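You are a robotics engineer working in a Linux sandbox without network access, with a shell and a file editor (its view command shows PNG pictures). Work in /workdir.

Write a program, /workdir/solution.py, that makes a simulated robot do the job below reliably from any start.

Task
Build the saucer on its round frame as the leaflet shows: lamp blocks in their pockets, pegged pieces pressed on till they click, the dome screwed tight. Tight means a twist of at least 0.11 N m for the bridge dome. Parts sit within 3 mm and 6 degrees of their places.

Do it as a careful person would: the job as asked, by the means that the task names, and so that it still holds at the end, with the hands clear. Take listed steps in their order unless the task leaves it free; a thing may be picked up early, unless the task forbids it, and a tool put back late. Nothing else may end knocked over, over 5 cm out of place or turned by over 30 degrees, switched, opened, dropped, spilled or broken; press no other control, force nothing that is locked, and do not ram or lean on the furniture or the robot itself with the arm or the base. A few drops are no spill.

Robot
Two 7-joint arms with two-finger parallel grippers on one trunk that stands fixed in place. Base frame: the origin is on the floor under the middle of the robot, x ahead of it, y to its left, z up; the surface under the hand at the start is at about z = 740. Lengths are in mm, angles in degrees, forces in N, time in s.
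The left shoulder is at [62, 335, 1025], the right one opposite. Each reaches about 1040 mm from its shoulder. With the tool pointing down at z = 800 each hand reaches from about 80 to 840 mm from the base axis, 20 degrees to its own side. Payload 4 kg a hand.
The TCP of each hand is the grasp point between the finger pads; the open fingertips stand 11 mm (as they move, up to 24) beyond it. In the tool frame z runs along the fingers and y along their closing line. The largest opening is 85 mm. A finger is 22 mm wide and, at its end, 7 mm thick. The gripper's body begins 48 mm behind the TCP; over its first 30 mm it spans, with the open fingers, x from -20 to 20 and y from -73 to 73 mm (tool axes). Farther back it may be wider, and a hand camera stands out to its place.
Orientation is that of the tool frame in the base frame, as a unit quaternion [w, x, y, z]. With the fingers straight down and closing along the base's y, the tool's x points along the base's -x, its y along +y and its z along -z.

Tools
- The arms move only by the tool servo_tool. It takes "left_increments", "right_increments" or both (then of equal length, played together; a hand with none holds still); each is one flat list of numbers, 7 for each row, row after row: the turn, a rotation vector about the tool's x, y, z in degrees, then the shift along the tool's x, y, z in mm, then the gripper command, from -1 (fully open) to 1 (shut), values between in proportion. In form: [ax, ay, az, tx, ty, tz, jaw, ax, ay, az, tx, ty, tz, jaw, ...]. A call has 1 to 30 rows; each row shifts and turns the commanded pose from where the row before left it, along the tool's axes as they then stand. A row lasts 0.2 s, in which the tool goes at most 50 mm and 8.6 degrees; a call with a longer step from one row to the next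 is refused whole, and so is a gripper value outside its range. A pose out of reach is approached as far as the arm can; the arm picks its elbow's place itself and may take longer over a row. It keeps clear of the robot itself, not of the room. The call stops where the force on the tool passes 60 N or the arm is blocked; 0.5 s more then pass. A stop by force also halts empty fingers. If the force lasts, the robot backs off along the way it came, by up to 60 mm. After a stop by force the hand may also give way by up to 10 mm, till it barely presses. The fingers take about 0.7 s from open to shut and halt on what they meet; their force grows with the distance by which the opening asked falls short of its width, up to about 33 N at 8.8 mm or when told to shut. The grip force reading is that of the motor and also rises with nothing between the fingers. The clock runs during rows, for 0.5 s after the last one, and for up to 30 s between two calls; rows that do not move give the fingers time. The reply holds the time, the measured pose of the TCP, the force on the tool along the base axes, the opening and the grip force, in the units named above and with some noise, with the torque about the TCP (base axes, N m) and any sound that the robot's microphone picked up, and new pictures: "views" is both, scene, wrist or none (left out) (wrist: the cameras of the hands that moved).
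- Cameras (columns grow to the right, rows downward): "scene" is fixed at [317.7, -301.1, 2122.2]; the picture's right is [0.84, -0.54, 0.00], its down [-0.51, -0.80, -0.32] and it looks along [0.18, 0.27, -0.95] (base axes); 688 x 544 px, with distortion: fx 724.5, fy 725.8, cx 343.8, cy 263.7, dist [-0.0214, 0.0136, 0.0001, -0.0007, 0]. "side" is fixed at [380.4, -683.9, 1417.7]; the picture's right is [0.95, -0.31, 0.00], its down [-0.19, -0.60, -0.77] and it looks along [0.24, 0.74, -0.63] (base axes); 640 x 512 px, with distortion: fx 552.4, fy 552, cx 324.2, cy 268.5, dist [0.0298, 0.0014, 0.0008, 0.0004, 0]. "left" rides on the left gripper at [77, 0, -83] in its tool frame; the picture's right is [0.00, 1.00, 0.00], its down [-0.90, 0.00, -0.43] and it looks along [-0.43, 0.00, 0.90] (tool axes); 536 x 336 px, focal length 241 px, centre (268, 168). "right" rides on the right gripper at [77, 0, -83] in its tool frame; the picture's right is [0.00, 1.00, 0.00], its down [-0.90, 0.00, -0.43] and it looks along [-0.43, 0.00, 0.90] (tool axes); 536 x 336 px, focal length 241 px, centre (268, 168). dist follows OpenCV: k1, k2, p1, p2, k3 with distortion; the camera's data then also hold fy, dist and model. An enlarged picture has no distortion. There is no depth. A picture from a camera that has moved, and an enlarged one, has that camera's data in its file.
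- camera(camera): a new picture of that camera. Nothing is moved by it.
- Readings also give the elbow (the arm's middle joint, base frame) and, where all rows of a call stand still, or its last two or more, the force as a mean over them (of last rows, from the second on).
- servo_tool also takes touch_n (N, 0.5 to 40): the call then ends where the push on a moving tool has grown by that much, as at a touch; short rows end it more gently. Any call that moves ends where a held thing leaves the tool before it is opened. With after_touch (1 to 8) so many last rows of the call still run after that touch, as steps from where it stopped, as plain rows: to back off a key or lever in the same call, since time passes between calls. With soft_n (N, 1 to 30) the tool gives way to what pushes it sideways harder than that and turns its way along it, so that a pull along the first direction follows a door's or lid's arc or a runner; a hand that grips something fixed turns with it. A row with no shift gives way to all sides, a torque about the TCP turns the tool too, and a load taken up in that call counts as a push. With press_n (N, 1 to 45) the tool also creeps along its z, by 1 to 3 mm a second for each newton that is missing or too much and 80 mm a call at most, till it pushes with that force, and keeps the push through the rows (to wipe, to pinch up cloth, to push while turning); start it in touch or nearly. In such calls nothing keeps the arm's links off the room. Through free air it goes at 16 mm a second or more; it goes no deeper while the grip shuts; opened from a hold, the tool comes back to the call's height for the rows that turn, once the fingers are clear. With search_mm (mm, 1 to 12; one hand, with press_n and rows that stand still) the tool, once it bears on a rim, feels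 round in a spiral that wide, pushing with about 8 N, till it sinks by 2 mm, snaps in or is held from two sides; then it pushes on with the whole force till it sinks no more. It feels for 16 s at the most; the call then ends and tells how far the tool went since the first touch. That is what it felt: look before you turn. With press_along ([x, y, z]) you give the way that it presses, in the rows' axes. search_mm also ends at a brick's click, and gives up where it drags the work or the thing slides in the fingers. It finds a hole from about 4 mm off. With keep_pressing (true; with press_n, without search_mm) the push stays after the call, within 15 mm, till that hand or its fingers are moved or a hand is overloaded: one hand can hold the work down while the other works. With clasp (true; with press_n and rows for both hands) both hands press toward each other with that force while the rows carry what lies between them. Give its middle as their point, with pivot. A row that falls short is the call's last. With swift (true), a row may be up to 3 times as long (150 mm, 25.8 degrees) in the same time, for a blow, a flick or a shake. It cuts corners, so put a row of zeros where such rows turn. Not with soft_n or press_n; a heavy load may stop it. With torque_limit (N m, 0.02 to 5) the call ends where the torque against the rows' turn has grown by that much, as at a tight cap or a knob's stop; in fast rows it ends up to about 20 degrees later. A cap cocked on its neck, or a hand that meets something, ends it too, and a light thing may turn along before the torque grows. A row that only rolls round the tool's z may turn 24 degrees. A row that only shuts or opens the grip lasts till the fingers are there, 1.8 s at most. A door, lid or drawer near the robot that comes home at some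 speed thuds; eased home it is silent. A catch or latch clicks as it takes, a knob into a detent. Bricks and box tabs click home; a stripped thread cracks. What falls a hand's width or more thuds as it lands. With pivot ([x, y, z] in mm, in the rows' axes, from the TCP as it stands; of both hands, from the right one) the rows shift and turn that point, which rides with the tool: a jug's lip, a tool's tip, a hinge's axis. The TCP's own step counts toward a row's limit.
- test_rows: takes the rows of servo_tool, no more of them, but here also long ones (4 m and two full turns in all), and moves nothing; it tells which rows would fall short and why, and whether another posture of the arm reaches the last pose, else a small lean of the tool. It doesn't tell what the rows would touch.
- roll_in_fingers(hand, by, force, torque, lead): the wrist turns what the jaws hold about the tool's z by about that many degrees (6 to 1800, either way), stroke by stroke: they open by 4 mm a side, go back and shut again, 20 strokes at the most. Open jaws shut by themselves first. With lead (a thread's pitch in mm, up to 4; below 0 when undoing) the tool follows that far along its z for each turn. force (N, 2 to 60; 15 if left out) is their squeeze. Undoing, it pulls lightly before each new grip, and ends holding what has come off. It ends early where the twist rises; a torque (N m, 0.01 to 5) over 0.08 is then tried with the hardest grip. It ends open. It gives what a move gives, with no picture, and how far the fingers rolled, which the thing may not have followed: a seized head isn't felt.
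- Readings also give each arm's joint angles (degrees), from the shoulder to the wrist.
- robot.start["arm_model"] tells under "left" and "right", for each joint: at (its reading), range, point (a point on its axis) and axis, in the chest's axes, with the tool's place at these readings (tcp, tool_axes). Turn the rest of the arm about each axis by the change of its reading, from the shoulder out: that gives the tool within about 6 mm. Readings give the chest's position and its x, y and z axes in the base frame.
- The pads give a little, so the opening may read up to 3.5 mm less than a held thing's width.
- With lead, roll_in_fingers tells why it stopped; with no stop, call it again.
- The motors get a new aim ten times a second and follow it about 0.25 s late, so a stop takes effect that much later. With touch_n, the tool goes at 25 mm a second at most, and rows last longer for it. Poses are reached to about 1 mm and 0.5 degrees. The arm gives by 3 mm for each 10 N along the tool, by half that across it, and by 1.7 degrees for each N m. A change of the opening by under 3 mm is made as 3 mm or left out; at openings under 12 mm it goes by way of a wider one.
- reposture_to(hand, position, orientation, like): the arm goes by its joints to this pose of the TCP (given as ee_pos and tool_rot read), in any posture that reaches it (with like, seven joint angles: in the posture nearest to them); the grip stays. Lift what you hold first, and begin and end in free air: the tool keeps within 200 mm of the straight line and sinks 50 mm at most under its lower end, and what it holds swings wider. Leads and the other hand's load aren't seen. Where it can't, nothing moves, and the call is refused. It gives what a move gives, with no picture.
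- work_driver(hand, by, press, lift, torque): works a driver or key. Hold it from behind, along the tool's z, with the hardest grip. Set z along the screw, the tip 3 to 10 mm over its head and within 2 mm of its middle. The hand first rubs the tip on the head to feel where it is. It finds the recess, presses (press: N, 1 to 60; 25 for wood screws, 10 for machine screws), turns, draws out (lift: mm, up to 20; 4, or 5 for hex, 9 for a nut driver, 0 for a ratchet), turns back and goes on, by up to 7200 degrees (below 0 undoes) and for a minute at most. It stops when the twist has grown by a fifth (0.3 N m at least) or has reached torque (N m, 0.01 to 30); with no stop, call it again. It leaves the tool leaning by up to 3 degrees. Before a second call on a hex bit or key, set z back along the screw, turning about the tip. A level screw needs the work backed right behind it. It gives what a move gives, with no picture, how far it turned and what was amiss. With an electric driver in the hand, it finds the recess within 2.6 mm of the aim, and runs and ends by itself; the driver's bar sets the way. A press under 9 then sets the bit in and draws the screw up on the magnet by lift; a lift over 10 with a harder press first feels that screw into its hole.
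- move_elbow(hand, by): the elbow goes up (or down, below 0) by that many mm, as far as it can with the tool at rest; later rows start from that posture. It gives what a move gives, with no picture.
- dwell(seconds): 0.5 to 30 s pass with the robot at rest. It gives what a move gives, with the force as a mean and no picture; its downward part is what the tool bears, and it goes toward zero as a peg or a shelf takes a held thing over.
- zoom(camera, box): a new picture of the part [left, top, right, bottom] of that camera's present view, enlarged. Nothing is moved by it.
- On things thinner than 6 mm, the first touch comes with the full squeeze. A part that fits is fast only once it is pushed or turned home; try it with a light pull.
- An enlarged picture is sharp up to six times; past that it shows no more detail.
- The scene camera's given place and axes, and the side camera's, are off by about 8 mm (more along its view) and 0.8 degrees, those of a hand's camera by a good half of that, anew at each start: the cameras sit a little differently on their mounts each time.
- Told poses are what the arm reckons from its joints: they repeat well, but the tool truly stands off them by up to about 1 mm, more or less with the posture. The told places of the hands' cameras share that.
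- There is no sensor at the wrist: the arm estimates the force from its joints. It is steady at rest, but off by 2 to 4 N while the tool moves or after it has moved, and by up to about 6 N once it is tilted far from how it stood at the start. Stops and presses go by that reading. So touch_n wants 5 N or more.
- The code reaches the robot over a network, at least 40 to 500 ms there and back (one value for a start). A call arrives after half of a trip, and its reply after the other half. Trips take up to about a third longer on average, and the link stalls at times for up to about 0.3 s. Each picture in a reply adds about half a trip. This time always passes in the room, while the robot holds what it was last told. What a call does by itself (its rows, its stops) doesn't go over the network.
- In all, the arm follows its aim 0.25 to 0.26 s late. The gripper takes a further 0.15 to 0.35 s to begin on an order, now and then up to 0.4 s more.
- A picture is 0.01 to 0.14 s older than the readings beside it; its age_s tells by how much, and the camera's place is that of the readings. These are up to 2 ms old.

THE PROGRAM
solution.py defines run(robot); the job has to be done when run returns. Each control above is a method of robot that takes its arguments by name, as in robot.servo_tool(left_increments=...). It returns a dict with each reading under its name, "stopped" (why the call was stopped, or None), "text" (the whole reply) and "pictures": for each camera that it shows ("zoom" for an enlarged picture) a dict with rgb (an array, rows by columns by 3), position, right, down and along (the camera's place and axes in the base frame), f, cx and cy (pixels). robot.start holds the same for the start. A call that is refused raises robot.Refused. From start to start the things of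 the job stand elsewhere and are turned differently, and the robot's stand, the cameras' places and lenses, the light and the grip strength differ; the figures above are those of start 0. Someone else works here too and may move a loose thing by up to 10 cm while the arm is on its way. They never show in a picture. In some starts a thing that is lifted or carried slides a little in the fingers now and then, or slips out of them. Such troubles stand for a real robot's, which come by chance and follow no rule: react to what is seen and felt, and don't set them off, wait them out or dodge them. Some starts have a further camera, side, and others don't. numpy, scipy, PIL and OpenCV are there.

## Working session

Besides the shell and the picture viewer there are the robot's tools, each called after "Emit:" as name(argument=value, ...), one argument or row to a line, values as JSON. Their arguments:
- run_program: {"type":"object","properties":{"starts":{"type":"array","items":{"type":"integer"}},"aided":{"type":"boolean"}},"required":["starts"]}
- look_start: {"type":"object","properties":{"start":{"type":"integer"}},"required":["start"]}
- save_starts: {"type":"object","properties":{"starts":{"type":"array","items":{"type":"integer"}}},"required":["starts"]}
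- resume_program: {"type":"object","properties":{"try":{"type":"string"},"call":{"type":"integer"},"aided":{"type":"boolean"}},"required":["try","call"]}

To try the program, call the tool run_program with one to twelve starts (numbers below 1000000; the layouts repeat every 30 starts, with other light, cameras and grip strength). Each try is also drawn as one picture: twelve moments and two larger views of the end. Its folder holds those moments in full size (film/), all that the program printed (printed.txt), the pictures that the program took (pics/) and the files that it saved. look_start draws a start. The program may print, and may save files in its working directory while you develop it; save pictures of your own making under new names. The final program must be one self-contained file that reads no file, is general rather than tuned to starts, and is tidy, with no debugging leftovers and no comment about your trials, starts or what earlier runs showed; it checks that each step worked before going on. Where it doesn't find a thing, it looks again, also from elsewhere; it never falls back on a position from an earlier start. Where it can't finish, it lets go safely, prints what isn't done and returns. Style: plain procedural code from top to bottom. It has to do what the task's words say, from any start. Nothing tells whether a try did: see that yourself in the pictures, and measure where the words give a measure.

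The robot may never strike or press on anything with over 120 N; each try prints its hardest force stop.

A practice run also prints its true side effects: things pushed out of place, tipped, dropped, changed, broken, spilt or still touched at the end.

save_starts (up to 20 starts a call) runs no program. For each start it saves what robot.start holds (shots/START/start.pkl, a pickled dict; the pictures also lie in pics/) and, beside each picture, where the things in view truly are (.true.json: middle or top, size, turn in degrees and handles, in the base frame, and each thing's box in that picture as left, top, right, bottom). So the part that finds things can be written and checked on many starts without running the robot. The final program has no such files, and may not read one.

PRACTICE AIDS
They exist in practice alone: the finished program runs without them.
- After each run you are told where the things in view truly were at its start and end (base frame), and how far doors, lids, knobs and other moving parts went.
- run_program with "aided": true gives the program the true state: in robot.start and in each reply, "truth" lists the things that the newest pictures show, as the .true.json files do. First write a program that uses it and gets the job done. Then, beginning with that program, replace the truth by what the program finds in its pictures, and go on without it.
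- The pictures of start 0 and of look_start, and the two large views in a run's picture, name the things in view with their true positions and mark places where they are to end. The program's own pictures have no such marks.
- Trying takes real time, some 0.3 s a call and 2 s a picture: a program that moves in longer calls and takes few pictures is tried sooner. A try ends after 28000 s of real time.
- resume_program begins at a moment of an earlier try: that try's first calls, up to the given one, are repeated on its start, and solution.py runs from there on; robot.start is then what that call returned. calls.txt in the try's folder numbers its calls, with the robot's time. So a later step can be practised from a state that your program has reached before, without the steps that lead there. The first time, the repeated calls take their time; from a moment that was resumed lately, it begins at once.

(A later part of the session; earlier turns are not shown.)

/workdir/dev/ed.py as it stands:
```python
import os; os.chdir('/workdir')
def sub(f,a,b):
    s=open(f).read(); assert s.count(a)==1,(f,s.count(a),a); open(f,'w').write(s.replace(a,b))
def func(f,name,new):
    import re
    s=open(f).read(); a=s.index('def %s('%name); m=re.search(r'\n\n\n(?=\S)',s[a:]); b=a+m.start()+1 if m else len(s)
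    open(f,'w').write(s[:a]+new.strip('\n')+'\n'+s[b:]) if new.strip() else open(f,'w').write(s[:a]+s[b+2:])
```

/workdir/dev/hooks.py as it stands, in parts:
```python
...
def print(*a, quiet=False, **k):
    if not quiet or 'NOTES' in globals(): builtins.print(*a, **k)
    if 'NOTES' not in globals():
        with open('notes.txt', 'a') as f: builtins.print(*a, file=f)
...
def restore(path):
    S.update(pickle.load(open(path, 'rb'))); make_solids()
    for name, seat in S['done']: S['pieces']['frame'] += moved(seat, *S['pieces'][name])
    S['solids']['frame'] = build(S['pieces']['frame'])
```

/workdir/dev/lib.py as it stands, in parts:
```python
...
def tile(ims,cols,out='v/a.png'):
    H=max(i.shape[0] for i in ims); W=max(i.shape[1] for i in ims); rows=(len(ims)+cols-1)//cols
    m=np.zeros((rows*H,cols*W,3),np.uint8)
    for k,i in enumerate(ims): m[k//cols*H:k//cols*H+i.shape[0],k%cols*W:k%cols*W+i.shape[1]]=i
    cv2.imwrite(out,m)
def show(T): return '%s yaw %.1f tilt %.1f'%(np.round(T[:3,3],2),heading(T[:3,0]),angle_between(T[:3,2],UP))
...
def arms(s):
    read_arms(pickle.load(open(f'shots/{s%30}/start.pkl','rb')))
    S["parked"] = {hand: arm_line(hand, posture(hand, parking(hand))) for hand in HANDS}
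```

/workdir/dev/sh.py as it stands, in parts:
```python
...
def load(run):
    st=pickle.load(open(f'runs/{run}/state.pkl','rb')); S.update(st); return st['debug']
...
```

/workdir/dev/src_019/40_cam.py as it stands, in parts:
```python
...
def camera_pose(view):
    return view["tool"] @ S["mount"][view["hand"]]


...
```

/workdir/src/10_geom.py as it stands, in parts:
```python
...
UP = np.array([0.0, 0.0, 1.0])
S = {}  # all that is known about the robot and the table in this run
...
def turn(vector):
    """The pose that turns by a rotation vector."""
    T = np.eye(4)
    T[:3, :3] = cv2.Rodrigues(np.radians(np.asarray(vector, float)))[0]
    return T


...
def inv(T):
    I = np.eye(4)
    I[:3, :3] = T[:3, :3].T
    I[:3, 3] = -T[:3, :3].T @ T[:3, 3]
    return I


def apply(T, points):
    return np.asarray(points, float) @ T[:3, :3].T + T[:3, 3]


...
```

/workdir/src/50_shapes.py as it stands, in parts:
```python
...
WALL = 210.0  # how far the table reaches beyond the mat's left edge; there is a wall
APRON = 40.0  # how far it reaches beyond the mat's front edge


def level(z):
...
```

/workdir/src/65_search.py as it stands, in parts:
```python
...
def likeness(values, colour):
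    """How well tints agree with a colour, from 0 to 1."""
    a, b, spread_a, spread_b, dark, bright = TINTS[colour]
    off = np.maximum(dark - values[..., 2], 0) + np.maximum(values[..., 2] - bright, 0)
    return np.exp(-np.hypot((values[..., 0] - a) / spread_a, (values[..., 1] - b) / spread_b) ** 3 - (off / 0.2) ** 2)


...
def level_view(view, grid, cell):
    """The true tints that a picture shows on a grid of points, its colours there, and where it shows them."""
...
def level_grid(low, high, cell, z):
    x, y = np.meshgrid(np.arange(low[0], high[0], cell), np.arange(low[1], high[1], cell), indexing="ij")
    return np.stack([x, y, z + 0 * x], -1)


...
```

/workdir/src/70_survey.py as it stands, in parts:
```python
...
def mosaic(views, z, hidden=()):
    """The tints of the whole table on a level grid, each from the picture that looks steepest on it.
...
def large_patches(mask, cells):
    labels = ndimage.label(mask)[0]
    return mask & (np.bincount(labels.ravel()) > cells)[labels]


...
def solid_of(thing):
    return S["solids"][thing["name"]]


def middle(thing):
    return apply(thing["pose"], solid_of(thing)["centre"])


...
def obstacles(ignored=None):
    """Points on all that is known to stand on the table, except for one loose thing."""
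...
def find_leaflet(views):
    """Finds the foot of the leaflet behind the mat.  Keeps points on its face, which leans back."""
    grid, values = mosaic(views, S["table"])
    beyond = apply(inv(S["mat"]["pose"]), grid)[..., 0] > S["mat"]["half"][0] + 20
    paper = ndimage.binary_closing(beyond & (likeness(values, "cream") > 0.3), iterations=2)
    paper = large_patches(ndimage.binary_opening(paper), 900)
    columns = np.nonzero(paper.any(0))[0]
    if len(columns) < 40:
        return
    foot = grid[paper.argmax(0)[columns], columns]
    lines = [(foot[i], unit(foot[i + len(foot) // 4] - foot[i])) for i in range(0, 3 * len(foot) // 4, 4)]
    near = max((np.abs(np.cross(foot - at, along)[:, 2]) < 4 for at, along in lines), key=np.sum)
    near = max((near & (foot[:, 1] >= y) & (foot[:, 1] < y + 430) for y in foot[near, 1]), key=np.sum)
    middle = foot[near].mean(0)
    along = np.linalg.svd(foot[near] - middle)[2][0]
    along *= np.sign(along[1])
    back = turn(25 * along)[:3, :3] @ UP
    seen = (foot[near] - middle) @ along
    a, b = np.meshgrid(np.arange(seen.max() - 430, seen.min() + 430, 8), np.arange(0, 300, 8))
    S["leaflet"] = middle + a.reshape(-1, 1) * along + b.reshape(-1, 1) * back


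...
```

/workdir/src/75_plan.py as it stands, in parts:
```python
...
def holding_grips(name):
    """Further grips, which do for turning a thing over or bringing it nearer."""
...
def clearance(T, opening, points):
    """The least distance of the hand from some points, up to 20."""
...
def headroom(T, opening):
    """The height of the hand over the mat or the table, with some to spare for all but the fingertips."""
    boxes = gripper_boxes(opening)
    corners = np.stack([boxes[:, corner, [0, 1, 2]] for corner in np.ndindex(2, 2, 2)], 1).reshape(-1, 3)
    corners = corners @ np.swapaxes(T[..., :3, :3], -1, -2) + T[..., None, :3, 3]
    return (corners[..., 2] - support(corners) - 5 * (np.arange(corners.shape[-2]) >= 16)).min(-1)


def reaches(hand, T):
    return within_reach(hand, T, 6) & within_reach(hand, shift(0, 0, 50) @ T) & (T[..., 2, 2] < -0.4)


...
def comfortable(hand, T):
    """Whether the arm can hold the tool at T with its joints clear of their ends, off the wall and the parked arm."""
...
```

```bash
cd /workdir && grep -hE 'trial|home' runs/023_*/notes.txt | sed 's/    trial //; s/ panel//; s/, /,/g; s/.heard: snap./snap/; s/right/R/; s/left/L/; s/True/ok/; s/False/FAIL/' | cut -c1-140
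```

```text
yellow L 5 circle FAIL [[1.51,0.77,5.29,-0.02],4.7,4.42,4.12,3.72] []
yellow L 5 both FAIL [[1.49,0.95,4.9,-0.16],4.98,4.84,4.78,4.85] []
yellow L 5 yaw FAIL [[1.54,1.05,4.91,-0.04],4.8,4.53,4.6,4.62] []
yellow L 4 search2 ok [[1.58,0.8,4.66,-0.09],[1.37,1.05,0.37,-0.42],7] [snap]
    home [1.58,0.87,-0.54,-0.43] [snap]
blue L 1 search3 ok [[1.02,-0.09,4.17,-0.15],[0.99,0.33,0.17,-0.3],9] [snap]
    home [1.09,0.16,-0.33,-0.24] [snap]
red L 0 circle FAIL [[1.64,0.13,5.03,-0.18],4.93,4.83,4.83,4.73] []
red L 0 both FAIL [[1.56,-0.2,4.82,-0.24],4.72,4.93,4.73,5.03] []
red L 0 yaw FAIL [[1.49,0.23,5.09,-0.17],5.39,4.89,4.69,4.88] []
red L 0 search2 ok [[1.84,0.27,4.65,-0.29],[1.48,0.31,0.46,-1.42],8] [snap]
    home [1.65,0.02,-0.34,-1.42] [snap]
black L 0 search3 ok [[0.53,0.54,4.96,-0.31],[1.23,1.65,0.62,0.1],14] [snap]
    home [1.1,1.45,0.03,0.1] [snap]
orange L 1 circle FAIL [[1.53,0.94,4.7,0.0],4.6,4.5,4.5,4.4] []
orange L 1 both FAIL [[2.29,1.12,4.57,0.02],4.57,4.78,5.38,5.07] []
orange L 1 yaw FAIL [[1.68,1.23,4.45,-0.04],4.46,4.45,4.65,4.95] []
orange L 2 search2 ok [[1.76,0.47,4.88,-0.06],[1.67,0.43,0.27,-0.39],11] [snap]
    home [1.97,0.53,-0.73,-0.28] [snap]
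green L 0 search3 ok [[1.37,-0.03,4.5,0.07],[1.45,0.4,0.28,-0.09],10] [snap]
    home [1.67,0.24,-0.91,0.07] [snap]
teal hull R 0 circle FAIL [[0.85,1.05,14.29,-0.22],14.3,14.41,14.31,14.0] []
teal hull R 1 both FAIL [[0.77,1.06,14.52,-0.41],14.11,13.99,4.92,4.52] []
teal hull R 0 yaw FAIL [[0.36,1.33,5.7,-0.13],4.89,4.7,4.39,4.8] []
teal hull R 1 search2 ok [[0.88,1.39,4.89,0.53],[0.3,1.18,0.26,0.28],8] [snap]
    home [0.74,1.29,-0.9,0.28] [snap]
white hull R 1 search3 ok [[1.02,0.62,4.27,0.0],[0.68,0.37,0.6,0.16],8] [snap]
    home [0.83,0.44,0.18,0.08] [snap]
purple hull R 2 circle FAIL [[0.31,1.13,14.55,0.08],14.55,14.55,14.55,14.26] []
purple hull R 2 both FAIL [[0.07,0.11,4.48,-0.07],4.39,4.57,4.49,4.88] []
purple hull R 2 yaw FAIL [[0.46,0.15,4.86,-0.19],4.87,4.77,4.86,4.77] []
purple hull R 1 search2 ok [[0.11,0.04,4.85,-0.15],[-0.32,0.13,0.64,-0.04],11] [snap]
    home [0.06,0.56,-0.02,-0.04] [snap]
wedge R 0 search3 ok [[1.53,1.19,5.84,-0.03],[0.52,1.35,1.8,-0.03],11] [snap]
    home [0.7,1.31,0.81,0.09] [snap]
yellow L 0 circle ok [[0.38,0.69,5.19,-0.08],4.99,4.28,3.49] []
yellow L 0 both ok [[0.29,0.95,5.02,-0.1],4.82,4.51,4.02,2.22] []
yellow L 1 yaw ok [[0.26,0.28,5.13,0.01],5.04,4.13,3.63] []
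yellow L 1 search2 ok [[0.37,0.71,5.08,-0.05],[0.3,0.79,0.98,-0.05],8] [snap]
    home [0.34,0.72,0.27,-0.05] [snap]
blue L 0 search3 ok [[-0.35,0.27,4.76,0.11],[-0.03,1.08,0.27,-0.14],11] [snap]
    home [-0.05,1.26,-0.23,-0.14] [snap]
red L 0 circle FAIL [[0.25,0.15,4.46,-0.11],4.36,4.36,4.26,4.16] []
red L 0 both FAIL [[0.56,0.19,4.99,-0.03],4.89,4.98,4.89,4.79] []
red L 1 yaw FAIL [[-0.22,0.04,4.66,-0.09],4.57,4.56,4.67,5.06] []
red L 1 search2 ok [[-0.24,0.18,4.66,-0.01],[-0.36,0.55,0.76,-0.01],12] [snap]
    home [-0.27,0.12,-0.44,-0.01] [snap]
black L 0 - ok [[-0.35,0.9,3.32,-0.01]] []
black L 0 search3 ok [[-0.55,0.89,4.88,-0.11],[-0.32,1.32,0.66,-0.21],10] [snap]
    home [-0.23,0.86,-0.53,-0.21] [snap]
orange L 0 circle FAIL [[0.39,0.51,5.0,0.07],4.81,4.71,4.71,3.71] []
orange L 1 both ok [[0.42,0.85,4.67,0.05],3.77,3.07] []
orange L 1 yaw ok [[0.48,0.84,4.84,-0.02],4.64,3.64] []
orange L 1 search2 ok [[0.05,0.92,4.53,-0.03],[0.08,0.77,0.83,0.09],6] [snap]
    home [0.22,0.74,-0.07,0.09] [snap]
green L 1 search3 ok [[0.33,-0.07,4.73,0.13],[0.1,0.14,0.93,0.04],7] [snap]
    home [0.15,-0.17,-0.27,0.04] [snap]
teal hull R 1 circle FAIL [[-0.55,0.65,6.81,-0.17],5.81,4.91,4.41,4.31] []
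teal hull R 0 both FAIL [[-0.31,0.69,4.72,0.45],4.42,4.22,4.52,4.62] []
teal hull R 0 yaw FAIL [[-0.42,0.79,5.21,0.31],4.92,4.91,4.82,5.02] []
teal hull R 1 search2 ok [[-0.34,0.87,5.92,0.09],[-0.67,0.77,-0.19,0.09],7] [snap]
    home [-0.48,0.71,-0.59,0.09] [snap]
white hull R 1 search3 ok [[-0.48,0.43,4.52,-0.02],[-0.4,0.4,0.39,-0.02],6] [snap]
    home [-0.43,0.69,-0.16,-0.27] [snap]
purple hull R 2 circle FAIL [[0.14,0.2,5.44,-0.33],5.24,5.14,5.04,4.44] []
purple hull R 2 both FAIL [[-0.21,0.24,4.85,-0.25],4.66,4.96,4.95,4.65] []
purple hull R 2 yaw FAIL [[-0.45,0.34,5.06,-0.14],4.75,4.75,4.86,5.06] []
purple hull R 2 search2 FAIL [[-0.24,0.23,4.54,-0.36],[-0.08,0.27,4.42,-0.72],17] []
purple hull R 2 search3 ok [[-0.52,0.43,4.35,-0.02],[-0.29,0.26,2.7,-0.84],15] []
purple hull R 2 circle FAIL [[-0.33,0.05,5.0,-0.11],4.5,4.3,4.3,4.1] []
purple hull R 2 both FAIL [[-0.65,0.56,4.62,-0.1],4.41,4.32,4.52,4.53] []
purple hull R 2 yaw FAIL [[-0.09,0.28,4.79,-0.5],4.71,5.21,4.9,5.01] []
purple hull R 2 search2 ok [[-0.55,0.25,4.78,-0.11],[-0.45,0.44,0.18,-0.0],11] [snap]
    home [-0.1,0.55,-0.49,-0.23] [snap]
wedge L 2 search3 ok [[-0.83,0.7,5.75,-0.14],[-0.01,0.32,0.38,-1.65],13] []
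wedge L 5 circle FAIL [[-0.35,0.13,6.0,0.09],5.7,5.5,5.5,5.4] []
wedge L 6 both FAIL [[-0.82,0.56,6.75,-0.27],5.95,5.66,5.74,5.65] []
wedge L 7 yaw FAIL [[-0.07,0.93,6.78,-0.23],6.7,6.79,6.78,6.67] []
wedge L 7 search2 FAIL [[-0.33,0.72,6.98,-0.5],[-1.8,0.73,5.24,-0.29],17] []
wedge L 7 search3 ok [[-0.7,0.45,6.27,-0.11],[-0.66,0.49,2.91,-0.63],17] []
wedge L 9 circle FAIL [[0.46,0.48,6.71,0.12],6.71,6.8,6.8,6.8] []
wedge L 10 both FAIL [[0.26,1.32,7.36,-0.31],7.45,7.16,7.34,7.25] []
wedge L 10 yaw FAIL [[-0.8,0.56,6.74,0.05],6.21,6.01,6.01,5.91] []
wedge L 10 search2 FAIL [[-1.18,0.82,6.44,0.33],[-0.7,0.73,6.15,1.96],17] []
wedge L 10 search3 ok [[-0.61,0.76,6.08,-0.29],[-2.13,1.23,1.26,-0.49],17] [snap]
    home [-1.55,0.89,-0.22,-0.48] [snap]
yellow L 0 circle ok [[0.56,-1.0,4.66,0.01],3.96,3.66] []
yellow L 0 both ok [[0.44,-0.69,4.75,-0.03],4.04,3.64] []
yellow L 0 yaw FAIL [[1.22,-0.69,4.92,-0.02],4.83,4.73,4.73,4.83] []
yellow L 1 search2 ok [[0.4,-0.9,5.3,0.0],[0.29,-0.95,1.09,0.35],9] [snap]
    home [0.73,-1.02,-0.2,0.23] [snap]
blue L 0 search3 ok [[0.11,-1.03,4.63,-0.17],[-0.05,-1.56,1.23,-0.01],7] [snap]
    home [0.13,-1.73,0.02,-0.01] [snap]
red L 0 circle ok [[0.74,-1.23,4.79,0.04],4.59,4.39,3.99,3.59] []
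red L 1 both ok [[0.47,-1.04,4.52,-0.08],4.42,4.32,3.62] []
red L 1 yaw FAIL [[0.76,-1.32,5.0,0.03],5.01,5.01,5.0,5.01] []
red L 1 search2 ok [[0.63,-1.43,4.88,-0.22],[0.14,-1.01,0.49,0.04],13] [snap]
    home [0.36,-0.96,-0.11,0.04] [snap]
black L 0 search3 ok [[0.39,-0.35,3.84,0.07],[0.67,-0.12,-0.16,0.07],9] [snap]
    home [0.84,-0.25,-0.55,0.07] [snap]
orange L 1 circle FAIL [[1.18,-0.83,5.1,0.2],5.0,4.8,4.7,4.5] []
orange L 1 both ok [[0.99,-0.77,4.56,0.13],4.16,3.36] []
orange L 1 yaw FAIL [[1.34,-0.97,4.85,0.21],4.75,4.56,4.85,4.95] []
orange L 1 search2 ok [[0.71,-1.11,4.1,0.03],[0.51,-0.97,0.59,-0.09],6] [snap]
    home [0.74,-1.24,-0.2,-0.09] [snap]
green L 0 search3 ok [[0.55,-1.81,4.98,0.11],[-0.14,-0.34,0.89,0.53],10] []
green L 3 circle ok [[0.61,-1.68,4.92,0.06],4.82,4.42,3.82,3.42] []
green L 3 both FAIL [[0.33,-1.15,5.2,0.11],4.79,4.9,4.8,3.7] []
green L 3 yaw ok [[0.42,-1.75,4.13,0.06],3.23] []
green L 3 search2 ok [[0.85,-1.67,5.26,0.09],[0.54,-1.02,3.56,-0.34],14] []
green L 3 search3 ok [[0.4,-1.66,5.31,0.02],[0.15,-1.43,1.12,-0.03],10] [snap]
    home [0.35,-1.66,-0.09,0.02] [snap]
teal hull R 0 circle FAIL [[0.79,-0.15,5.02,0.31],4.65,4.25,4.04,3.55] []
teal hull R 1 both FAIL [[0.71,-0.32,5.16,0.28],4.55,4.47,3.75,3.66] []
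teal hull R 1 yaw FAIL [[0.62,-0.29,4.96,0.14],4.78,4.47,4.58,4.77] []
teal hull R 1 search2 ok [[0.38,-0.24,4.67,0.26],[0.45,-0.17,0.39,0.26],7] [snap]
    home [0.92,0.17,-0.43,0.37] [snap]
white hull R 0 search3 FAIL [[0.42,-0.16,4.57,-0.3],[0.33,-0.92,4.01,1.0],11] []
white hull R 0 circle ok [[0.43,-0.43,4.48,0.06],3.88,3.48,3.17,2.97] []
white hull R 0 both ok [[0.45,-0.13,4.95,-0.03],4.25,3.13,2.73] []
white hull R 1 yaw FAIL [[0.43,-1.29,13.98,-0.32],4.7,4.41,4.29,4.48] []
white hull R 1 search2 ok [[0.3,-0.13,4.94,-0.34],[0.42,0.05,0.56,-0.67],13] [snap]
    home [0.48,0.47,-0.34,-0.91] [snap]
purple hull R 1 search3 ok [[0.32,-0.54,4.64,0.14],[-0.08,-0.29,0.28,0.25],8] [snap]
    home [-0.02,-0.22,-0.13,0.25] [snap]
wedge R 2 circle FAIL [[0.29,-1.03,7.48,-0.0],6.88,6.78,6.58,6.38] []
wedge R 2 both FAIL [[0.81,0.03,8.2,-0.13],8.0,7.99,8.08,7.77] []
wedge R 3 yaw FAIL [[1.27,-1.1,8.28,-0.11],8.18,8.27,8.26,8.17] []
wedge R 3 search2 FAIL [[0.19,-1.1,7.51,0.0],[0.24,-0.87,7.01,-1.84],17] []
wedge R 4 search3 ok [[-0.28,-0.87,8.04,0.1],[-1.29,-1.26,2.11,-0.5],17] [snap]
    home [-0.27,-0.88,0.38,-0.39] [snap]
```

```bash
cd /workdir && for s in 16 2; do awk '/^18 dome/,/^19 beacon/' runs/022_start$s/notes.txt | grep -vE '^    (mat|found|held|frame|down|gap) ' | cut -c1-330; done
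```

```text
18 dome t 1855.8 cpu 81
    inspect dome right 0.81 [0.81, 0.81, 0.81, 0.69, 0.67, 0.67, 0.63, 0.6] [809.6, -385.09, 745.26] 3.15
    sits 345.85 -55.14 0.0
    detour [('right', 32, 24.5, [477.0, -12.0, 749.0], 0)]
    pregrasp right 24.5 48 10.21 0.87 [-0.14, -0.0, 0.23]
    lowered None [0.21, -0.32, 0.91] [0.6, 2.2, 1.3] 10.13 0.0
    inspect dome right 0.77 [0.77, 0.77, 0.77, 0.72, 0.69, 0.68, 0.57, 0.57] [477.19, -11.98, 755.77] 0.45
    sits 169.52 -44.58 0.0
    pregrasp right 0 48 0.11 0.91 [-0.65, 0.19, 0.2]
    align 0.87 23.2 0.08
    align 0.39 11.82 0.1
    touch True [0.17, 0.25, 4.42] [-0.4, 0.2, 0.1] [] 1924.2
    end [0.17, 0.25, 4.42] [-0.4, 0.2, 0.1]
    roll ['time: 1986.2', 'fingers rolled: 790.0', 'strokes: 5'] [627.1, -91.5, 826.2] 47.5
    !! stopped roll_in_fingers the grip shut on nothing
    roll ['time: 2030.1', 'fingers rolled: 218.0', 'strokes: 3', 'stopped: the grip shut on nothing'] [626.1, -93.5, 837.7] 0.0
dome: it did not get tight
    inspect dome right 0.79 [0.79, 0.73, 0.73, 0.71, 0.6, 0.58, 0.48, 0.47] [627.55, -91.27, 801.12] 3.56
    sits 0.73 0.8 3.55
    pregrasp right 0 41 3.69 0.73 [-0.19, 0.05, -0.1]
    follows [-1.32, -0.98, 2.52]
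dome: the frame is no longer where it was
    lowered stopped in row 3 (right hand): the force on the tool changed by as much as was asked; the commanded pose now lies on the row's line, as far along as the tool got [12.96, -2.71, 43.75] [-2.5, -0.3, -13.0] 1.17 0.0
    inspect dome right 0.74 [0.74, 0.73, 0.72, 0.66, 0.55, 0.49, 0.48, 0.44] [489.2, -5.37, 800.79] 7.02
    inspect dome right 0.74 [0.74, 0.74, 0.7, 0.61, 0.55, 0.46, 0.44, 0.44] [489.62, -5.46, 801.49] 13.09
    sits 2.81 1.36 12.8
    pregrasp right 0 41 12.52 0.56 [-0.36, 0.61, 0.07]
    follows [1.4, -0.68, 4.84]
    !! stopped roll_in_fingers the grip shut on nothing
    roll ['time: 2182.9', 'fingers rolled: 197.0', 'strokes: 2', 'stopped: the grip shut on nothing'] [488.0, 3.4, 836.5] 0.0
dome: it did not get tight
    inspect dome right 0.8 [0.8, 0.78, 0.78, 0.72, 0.58, 0.57, 0.55, 0.46] [490.99, -4.63, 800.4] 3.1
    sits 4.35 0.36 3.22
    pregrasp right 0 41 3.13 0.76 [-0.5, 0.05, -0.07]
    follows [2.57, 0.93, 4.32]
    !! stopped roll_in_fingers the twist at the wrist rose to the torque asked for
    roll ['time: 2247.6', 'fingers rolled: 293.0', 'strokes: 5', 'stopped: the twist at the wrist rose to the torque asked for'] [489.5, -5.6, 821.7] 48.0
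    placed 0.83
    sits 0.3 -0.04 0.44
19 beacon t 2252.8 cpu 93
18 dome t 1572.8 cpu 105
    inspect dome right 0.76 [0.76, 0.74, 0.73, 0.73, 0.72, 0.72, 0.62, 0.54] [696.42, -279.86, 757.36] 9.73
    sits 359.74 -43.78 9.01
    pregrasp right 0 41 9.01 0.67 [0.06, -0.34, -0.02]
    align 1.61 23.67 0.26
    align 0.58 12.97 0.69
    touch True [-0.16, 0.46, 3.64] [0.7, -0.3, 0.0] [] 1602.2
    end [-0.16, 0.46, 3.64] [0.7, -0.3, 0.0]
    !! stopped roll_in_fingers the grip shut on nothing
    roll ['time: 1653.9', 'fingers rolled: 325.0', 'strokes: 3', 'stopped: the grip shut on nothing'] [573.1, 67.4, 838.4] 0.0
dome: it did not get tight
    inspect dome right 0.78 [0.78, 0.77, 0.74, 0.73, 0.59, 0.57, 0.47, 0.47] [573.85, 58.03, 804.18] 10.04
    sits 0.2 3.13 9.75
    pregrasp left 0 41 10.1 0.62 [-0.23, -0.53, -0.01]
    follows [-1.31, 0.71, 4.12]
    !! stopped roll_in_fingers the grip shut on nothing
    roll ['time: 1708.7', 'fingers rolled: 270.0', 'strokes: 2', 'stopped: the grip shut on nothing'] [569.9, 61.8, 838.2] 0.0
dome: it did not get tight
    inspect dome left 0.79 [0.79, 0.74, 0.74, 0.73, 0.6, 0.6, 0.5, 0.48] [573.81, 57.53, 803.23] 5.86
    sits 0.6 2.07 4.77
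    pregrasp left 0 41 4.62 0.72 [-0.01, -0.16, 0.02]
    follows [-0.1, 0.05, 3.67]
    !! stopped roll_in_fingers the twist at the wrist rose to the torque asked for
    roll ['time: 1800.6', 'fingers rolled: 830.0', 'strokes: 7', 'stopped: the twist at the wrist rose to the torque asked for'] [573.6, 57.6, 824.4] 47.1
    placed 0.93
    sits 0.17 -0.08 0.74
19 beacon t 1805.1 cpu 108
```

```bash
cd /workdir && cat > dev/t8.py <<'E'
exec(open('/workdir/dev/lib.py').read())
arms(13); restore('runs/022_start13/cp15.pkl'); S['failed grips']=[]
th=[t for t in S['loose'] if t['name']=='purple hull'][0]
print(show(th['pose']),middle(th)); print([(t['name'],middle(t).round().tolist()) for t in S['loose']])
print('mat',show(S['mat']['pose']),S['mat']['half']); print('leaflet foot',S['leaflet'][S['leaflet'][:,2]<741][[0,-1]], S['arms']['right']['length'])
pts=obstacles(th)
G=holding_grips('purple hull')
for g in G:
    T=th['pose']@g['pose']
    if not reaches('right',T): continue
    o=g['width']+6
    if headroom(T,o)>-3: print(round(g['cost'],1),show(T),'head',headroom(T,o).round(1),'own',round(clearance(g['pose'],o,solid_of(th)['points']),1),'clr',round(clearance(T,o,pts),1),'leaf',round(clearance(T,o,S['leaflet']),1),comfortable('right',T))
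E
OMP_NUM_THREADS=1 python3 dev/t8.py | head -40
```

```text
[ 894.79 -290.6   739.34] yaw -171.2 tilt 0.0 [ 850.56 -297.52  752.45]
[('tower', [660.0, -282.0, 779.0]), ('dome', [826.0, -128.0, 745.0]), ('beacon', [852.0, -389.0, 746.0]), ('wedge', [517.0, -382.0, 772.0]), ('purple hull', [851.0, -298.0, 752.0])]
mat [640.28  10.08 749.31] yaw 0.0 tilt 0.0 [161.5 419.5]
leaflet foot [[ 858.62 -355.84  739.34]
 [ 938.7    60.52  739.34]] 735.2101105114671
32.0 [ 845.75 -301.9   763.88] yaw -61.2 tilt 130.0 head 2.7 own 0.0 clr 0.0 leaf 0.0 True
50.0 [ 843.54 -297.88  767.74] yaw -61.2 tilt 130.0 head 6.5 own 0.0 clr 0.0 leaf 0.0 True
32.0 [ 846.82 -303.84  766.09] yaw 118.8 tilt 140.0 head 1.6 own 0.0 clr 0.0 leaf 0.0 True
32.0 [ 846.82 -303.84  766.09] yaw -61.2 tilt 140.0 head 3.6 own 0.0 clr 0.0 leaf 0.0 True
50.0 [ 844.96 -300.46  770.69] yaw 118.8 tilt 140.0 head 6.2 own 0.0 clr 0.0 leaf 0.0 True
50.0 [ 844.96 -300.46  770.69] yaw -61.2 tilt 140.0 head 8.2 own 0.0 clr 0.0 leaf 0.0 True
27.0 [ 848.72 -273.25  767.89] yaw 58.8 tilt 150.0 head 4.9 own 0.0 clr 0.0 leaf 0.0 True
27.0 [ 848.72 -273.25  767.89] yaw -121.2 tilt 150.0 head 4.9 own 0.0 clr 0.0 leaf 0.0 True
45.0 [ 847.17 -275.82  773.09] yaw 58.8 tilt 150.0 head 10.1 own 0.0 clr 0.0 leaf 0.0 True
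45.0 [ 847.17 -275.82  773.09] yaw -121.2 tilt 150.0 head 10.1 own 0.0 clr 0.0 leaf 0.0 True
32.0 [ 847.39 -275.44  766.09] yaw 58.8 tilt 140.0 head 3.6 own 0.0 clr 0.0 leaf 0.0 True
32.0 [ 847.39 -275.44  766.09] yaw -121.2 tilt 140.0 head 1.6 own 0.0 clr 0.0 leaf 0.0 True
50.0 [ 845.4  -278.74  770.69] yaw 58.8 tilt 140.0 head 8.2 own 0.0 clr 0.0 leaf 0.0 True
50.0 [ 845.4  -278.74  770.69] yaw -121.2 tilt 140.0 head 6.2 own 0.0 clr 0.0 leaf 0.0 True
32.0 [ 846.25 -277.34  763.88] yaw 58.8 tilt 130.0 head 2.7 own 0.0 clr 0.0 leaf 0.0 True
50.0 [ 843.87 -281.27  767.74] yaw 58.8 tilt 130.0 head 6.5 own 0.0 clr 0.0 leaf 0.0 True
32.0 [ 852.58 -317.99  763.88] yaw -41.2 tilt 130.0 head 2.7 own 0.0 clr 0.0 leaf 0.0 True
50.0 [ 849.12 -314.97  767.74] yaw -41.2 tilt 130.0 head 6.5 own 0.0 clr 0.0 leaf 0.0 True
32.0 [ 854.24 -319.45  766.09] yaw 138.8 tilt 140.0 head 1.6 own 0.0 clr 0.0 leaf 0.0 True
32.0 [ 854.24 -319.45  766.09] yaw -41.2 tilt 140.0 head 3.6 own 0.0 clr 0.0 leaf 0.0 True
50.0 [ 851.34 -316.91  770.69] yaw 138.8 tilt 140.0 head 6.2 own 0.0 clr 0.0 leaf 0.0 True
50.0 [ 851.34 -316.91  770.69] yaw -41.2 tilt 140.0 head 8.2 own 0.0 clr 0.0 leaf 0.0 True
27.0 [ 856.17 -321.13  767.89] yaw 138.8 tilt 150.0 head 4.9 own 0.0 clr 0.0 leaf 0.0 True
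27.0 [ 856.17 -321.13  767.89] yaw -41.2 tilt 150.0 head 4.9 own 0.0 clr 0.0 leaf 0.0 True
45.0 [ 853.92 -319.16  773.09] yaw 138.8 tilt 150.0 head 10.1 own 0.0 clr 0.0 leaf 0.0 True
45.0 [ 853.92 -319.16  773.09] yaw -41.2 tilt 150.0 head 10.1 own 0.0 clr 0.0 leaf 0.0 True
22.0 [ 858.31 -323.    769.21] yaw 138.8 tilt 160.0 head 6.4 own 0.0 clr 0.0 leaf 0.0 True
22.0 [ 858.31 -323.    769.21] yaw -41.2 tilt 160.0 head 6.4 own 0.0 clr 0.0 leaf 0.0 True
40.0 [ 856.77 -321.65  774.85] yaw 138.8 tilt 160.0 head 12.1 own 0.0 clr 0.0 leaf 0.0 True
40.0 [ 856.77 -321.65  774.85] yaw -41.2 tilt 160.0 head 12.1 own 0.0 clr 0.0 leaf 0.0 True
```

```bash
cd /workdir && tail -60 runs/022_start2/calls.txt | head -24 | cut -c1-200; cat > dev/t11.py <<'E'
exec(open('/workdir/dev/lib.py').read())
run=sys.argv[1]; arms(int(run.split('start')[1])); restore(f'runs/{run}/cp00.pkl')
with open(f'runs/{run}/debug.pkl','rb') as f: V=pickle.load(f)[1]
grid = level_grid((200, -720), (1000, 720), 2.0, S['table'])
im=np.zeros(grid.shape,np.uint8); near=np.full(grid.shape[:2],np.inf)
for v in V:
    _,rgb,shown=level_view(v,grid,2.0); off=np.where(shown,np.linalg.norm(grid-camera_pose(v)[:3,3],axis=2),np.inf)
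    im[off<near]=rgb[off<near].clip(0,255); near=np.minimum(off,near)
g,values=mosaic(V,S['table']); beyond = apply(inv(S["mat"]["pose"]), grid)[..., 0] > S["mat"]["half"][0] + 20
paper = ndimage.binary_closing(beyond & (likeness(values, "cream") > 0.3), iterations=2); paper = large_patches(ndimage.binary_opening(paper), 900)
im2=im.copy(); im2[paper]=(255,0,255)
find_leaflet(V)
for p in S['leaflet'][S['leaflet'][:,2]<S['table']+1]:
    for i in (im,im2): cv2.circle(i,(int((p[1]+720)/2),int((p[0]-200)/2)),1,(0,255,255),-1)
tile([cv2.resize(i[::-1,::-1,::-1][:170],None,fx=2,fy=2) for i in (im,im2)],1)
E
OMP_NUM_THREADS=1 python3 dev/t11.py 022_start13
```

```text
860 1673.7 s servo_tool
861 1673.7 s zoom
862 1674.5 s servo_tool
863 1676.8 s servo_tool
864 1678.3 s servo_tool
865 1680.5 s servo_tool
866 1680.5 s zoom
867 1682.0 s servo_tool
868 1708.7 s roll_in_fingers
869 1710.4 s servo_tool
870 1712.2 s servo_tool
871 1715.0 s servo_tool
872 1715.1 s zoom
873 1717.3 s servo_tool
874 1717.4 s zoom
875 1719.7 s servo_tool
876 1719.8 s zoom
877 1720.6 s servo_tool
878 1722.8 s servo_tool
879 1724.4 s servo_tool
880 1726.5 s servo_tool
881 1726.6 s zoom
882 1728.1 s servo_tool
883 1800.6 s roll_in_fingers
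```

View /workdir/v/a.png

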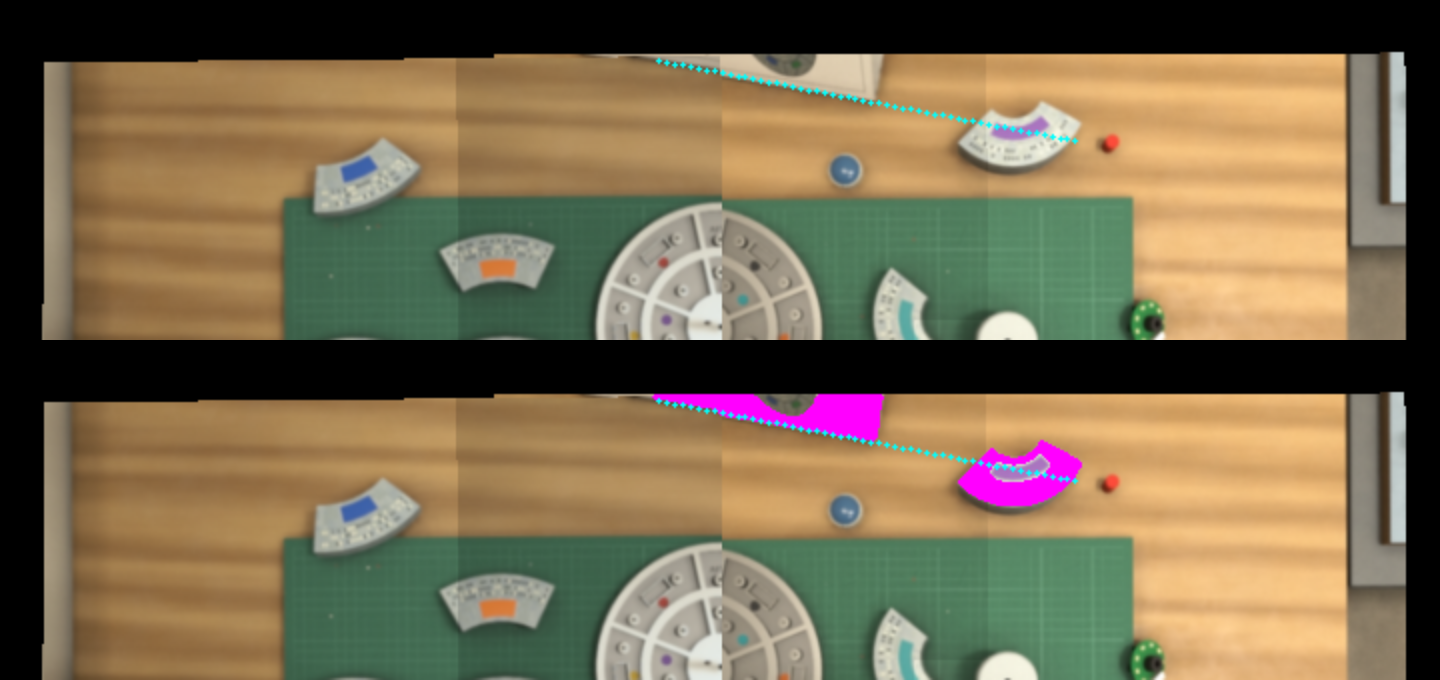

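```bash
cd /workdir && cat > /tmp/e4.py <<'E'
exec(open('/workdir/dev/ed.py').read())
sub('src/70_survey.py','''    near = max((near & (foot[:, 1] >= y) & (foot[:, 1] < y + 430) for y in foot[near, 1]), key=np.sum)
    middle = foot[near].mean(0)
    along = np.linalg.svd(foot[near] - middle)[2][0]
    along *= np.sign(along[1])
    back = turn(25 * along)[:3, :3] @ UP
    seen = (foot[near] - middle) @ along
    a, b = np.meshgrid(np.arange(seen.max() - 430, seen.min() + 430, 8), np.arange(0, 300, 8))
    S["leaflet"] = middle + a.reshape(-1, 1) * along + b.reshape(-1, 1) * back
''','''    foot = max(np.split(foot[near], np.nonzero(np.diff(foot[near, 1]) > 50)[0] + 1), key=len)
    centre = foot.mean(0)
    along = np.linalg.svd(foot - centre)[2][0]
    along *= np.sign(along[1])
    seen, ends = (foot - centre) @ along, []
    for way, end in ((-1, seen.min()), (1, seen.max())):
        beside = np.linalg.norm(grid - (centre + (end + 30 * way) * along + 12 * np.cross(along, UP)), axis=2) < 10
        bare = (likeness(values[beside], "wood") > 0.3).sum() > 60
        ends.append(end + way * (10 if bare else max(LEAFLET - np.ptp(seen), 10)))
    a, b = np.meshgrid(np.arange(*ends, 8), np.arange(0, 300, 8))
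    S["leaflet"] = centre + a.reshape(-1, 1) * along + b.reshape(-1, 1) * apply(turn(25 * along), UP)
''')
sub('src/70_survey.py','''"""Finds the foot of the leaflet behind the mat.  Keeps points on its face, which leans back."""''','''"""Finds the foot of the leaflet behind the mat.  Keeps points on its face, which leans back.

    Unless the bare table shows beside an end, it is taken to go on there to its full width.
    """''')
sub('src/50_shapes.py','''APRON = 40.0  # how far it reaches beyond the mat's front edge
''','''APRON = 40.0  # how far it reaches beyond the mat's front edge
LEAFLET = 430.0  # the leaflet's width
''')
E
python3 /tmp/e4.py; cat > dev/t12.py <<'E'
exec(open('/workdir/dev/lib.py').read())
ims=[]; seen=set()
for d in sorted(glob.glob('runs/02[0-2]_start*'))[::-1]:
    run=d[5:]; s=int(run.split('start')[1])
    if s in seen or not os.path.exists(d+'/cp00.pkl'): continue
    seen.add(s); S.update(pickle.load(open(d+'/cp00.pkl','rb')))
    with open(f'runs/{run}/debug.pkl','rb') as f: V=pickle.load(f)[1]
    grid = level_grid((640, -560), (1000, 560), 2.0, S['table'])
    im=np.zeros(grid.shape,np.uint8); near=np.full(grid.shape[:2],np.inf)
    for v in V:
        _,rgb,shown=level_view(v,grid,2.0); off=np.where(shown,np.linalg.norm(grid-camera_pose(v)[:3,3],axis=2),np.inf)
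        im[off<near]=rgb[off<near].clip(0,255); near=np.minimum(off,near)
    S['leaflet']=np.zeros((0,3)); find_leaflet(V)
    for p in S['leaflet'][S['leaflet'][:,2]<S['table']+1]: cv2.circle(im,(int((p[1]+560)/2),int((p[0]-640)/2)),1,(0,255,255),-1)
    im=im[::-1,::-1,::-1].copy()[15:165]; cv2.putText(im,str(s),(4,14),0,.5,(0,255,0)); ims.append(im)
tile(ims,3)
E
OMP_NUM_THREADS=1 python3 dev/t12.py; for f in runs/02[0-2]*/notes.txt; do echo -n "$(basename $(dirname $f)) "; awk '/^18 dome/,/^19 beacon/' $f | grep -E 'pregrasp|touch|roll \[' | sed -E "s/.*pregrasp (.).*/\1/; s/.*touch True \[[^,]*, [^,]*, ([^]]*)\].*/T\1/; s/.*rolled: ([0-9]*).*strokes: ([0-9]*)'(.*)\] \[.*, ([0-9.]*)\] .*/\1deg \2str z\4\3/; s/, 'stopped: the twist.*/ TIGHT/; s/, 'stopped: the grip.*/ LOST/" | tr '\n' ' '; echo; done
```

```text
020_start1 r r T3.95 790deg 5str z823.9 630deg 6str z823.4 TIGHT 
020_start10 r T3.8 800deg 5str z822.6 630deg 6str z820.6 TIGHT 
020_start12 r T4.68 770deg 5str z824.2 656deg 6str z822.4 TIGHT 
020_start18 
020_start22 r l T3.94 850deg 6str z822.9 579deg 6str z821.1 TIGHT 
020_start23 r T4.27 840deg 6str z823.7 579deg 6str z822.8 TIGHT 
020_start26 r T4.68 780deg 5str z824.7 656deg 6str z824.3 TIGHT 
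020_start3 r T4.75 810deg 6str z823.1 631deg 6str z821.8 TIGHT 
020_start6 r T4.21 800deg 5str z824.7 631deg 6str z823.6 TIGHT 
020_start7 r T4.36 800deg 5str z822.1 630deg 6str z821.3 TIGHT 
020_start8 r T4.67 800deg 5str z823.6 630deg 6str z822.8 TIGHT 
020_start9 r T4.43 770deg 5str z823.6 656deg 6str z821.6 TIGHT 
021_start13 
021_start14 
021_start16 
021_start17 
021_start18 r T3.93 810deg 6str z823.0 630deg 6str z822.3 TIGHT 
021_start19 r r T4.11 780deg 5str z824.0 656deg 6str z822.3 TIGHT 
021_start21 r T4.27 770deg 5str z822.2 666deg 6str z821.5 TIGHT 
021_start24 r T4.01 830deg 6str z823.1 605deg 6str z822.9 TIGHT 
021_start25 r T4.25 800deg 5str z823.7 656deg 6str z824.2 TIGHT 
021_start27 r T4.35 800deg 5str z823.8 630deg 6str z822.2 TIGHT 
021_start28 r T4.84 840deg 6str z823.7 579deg 6str z822.2 TIGHT 
021_start29 r r T3.72 790deg 5str z822.9 656deg 6str z821.5 TIGHT 
022_start0 r l T6.63     press ['the left tool went since the first touch: [0.0, 0.1, -0.8]'] [1.9, 0.4, 7.9] 31.2 1773.0 850deg 6str z820.5 579deg 6str z819.0 TIGHT 
022_start13 
022_start14 r r T4.17 770deg 5str z823.6 656deg 6str z822.8 TIGHT 
022_start16 r r T4.42 790deg 5str z826.2 218deg 3str z837.7 LOST r r 197deg 2str z836.5 LOST r 293deg 5str z821.7 TIGHT 
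022_start17 r T3.8 810deg 6str z823.8 630deg 6str z823.8 TIGHT 
022_start2 r T3.64 325deg 3str z838.4 LOST l 270deg 2str z838.2 LOST l 830deg 7str z824.4 TIGHT 
022_start4 r r T4.05 780deg 5str z822.4 656deg 6str z820.1 TIGHT 
022_start5 r r T4.24 800deg 5str z825.4 630deg 6str z824.8 TIGHT 
```

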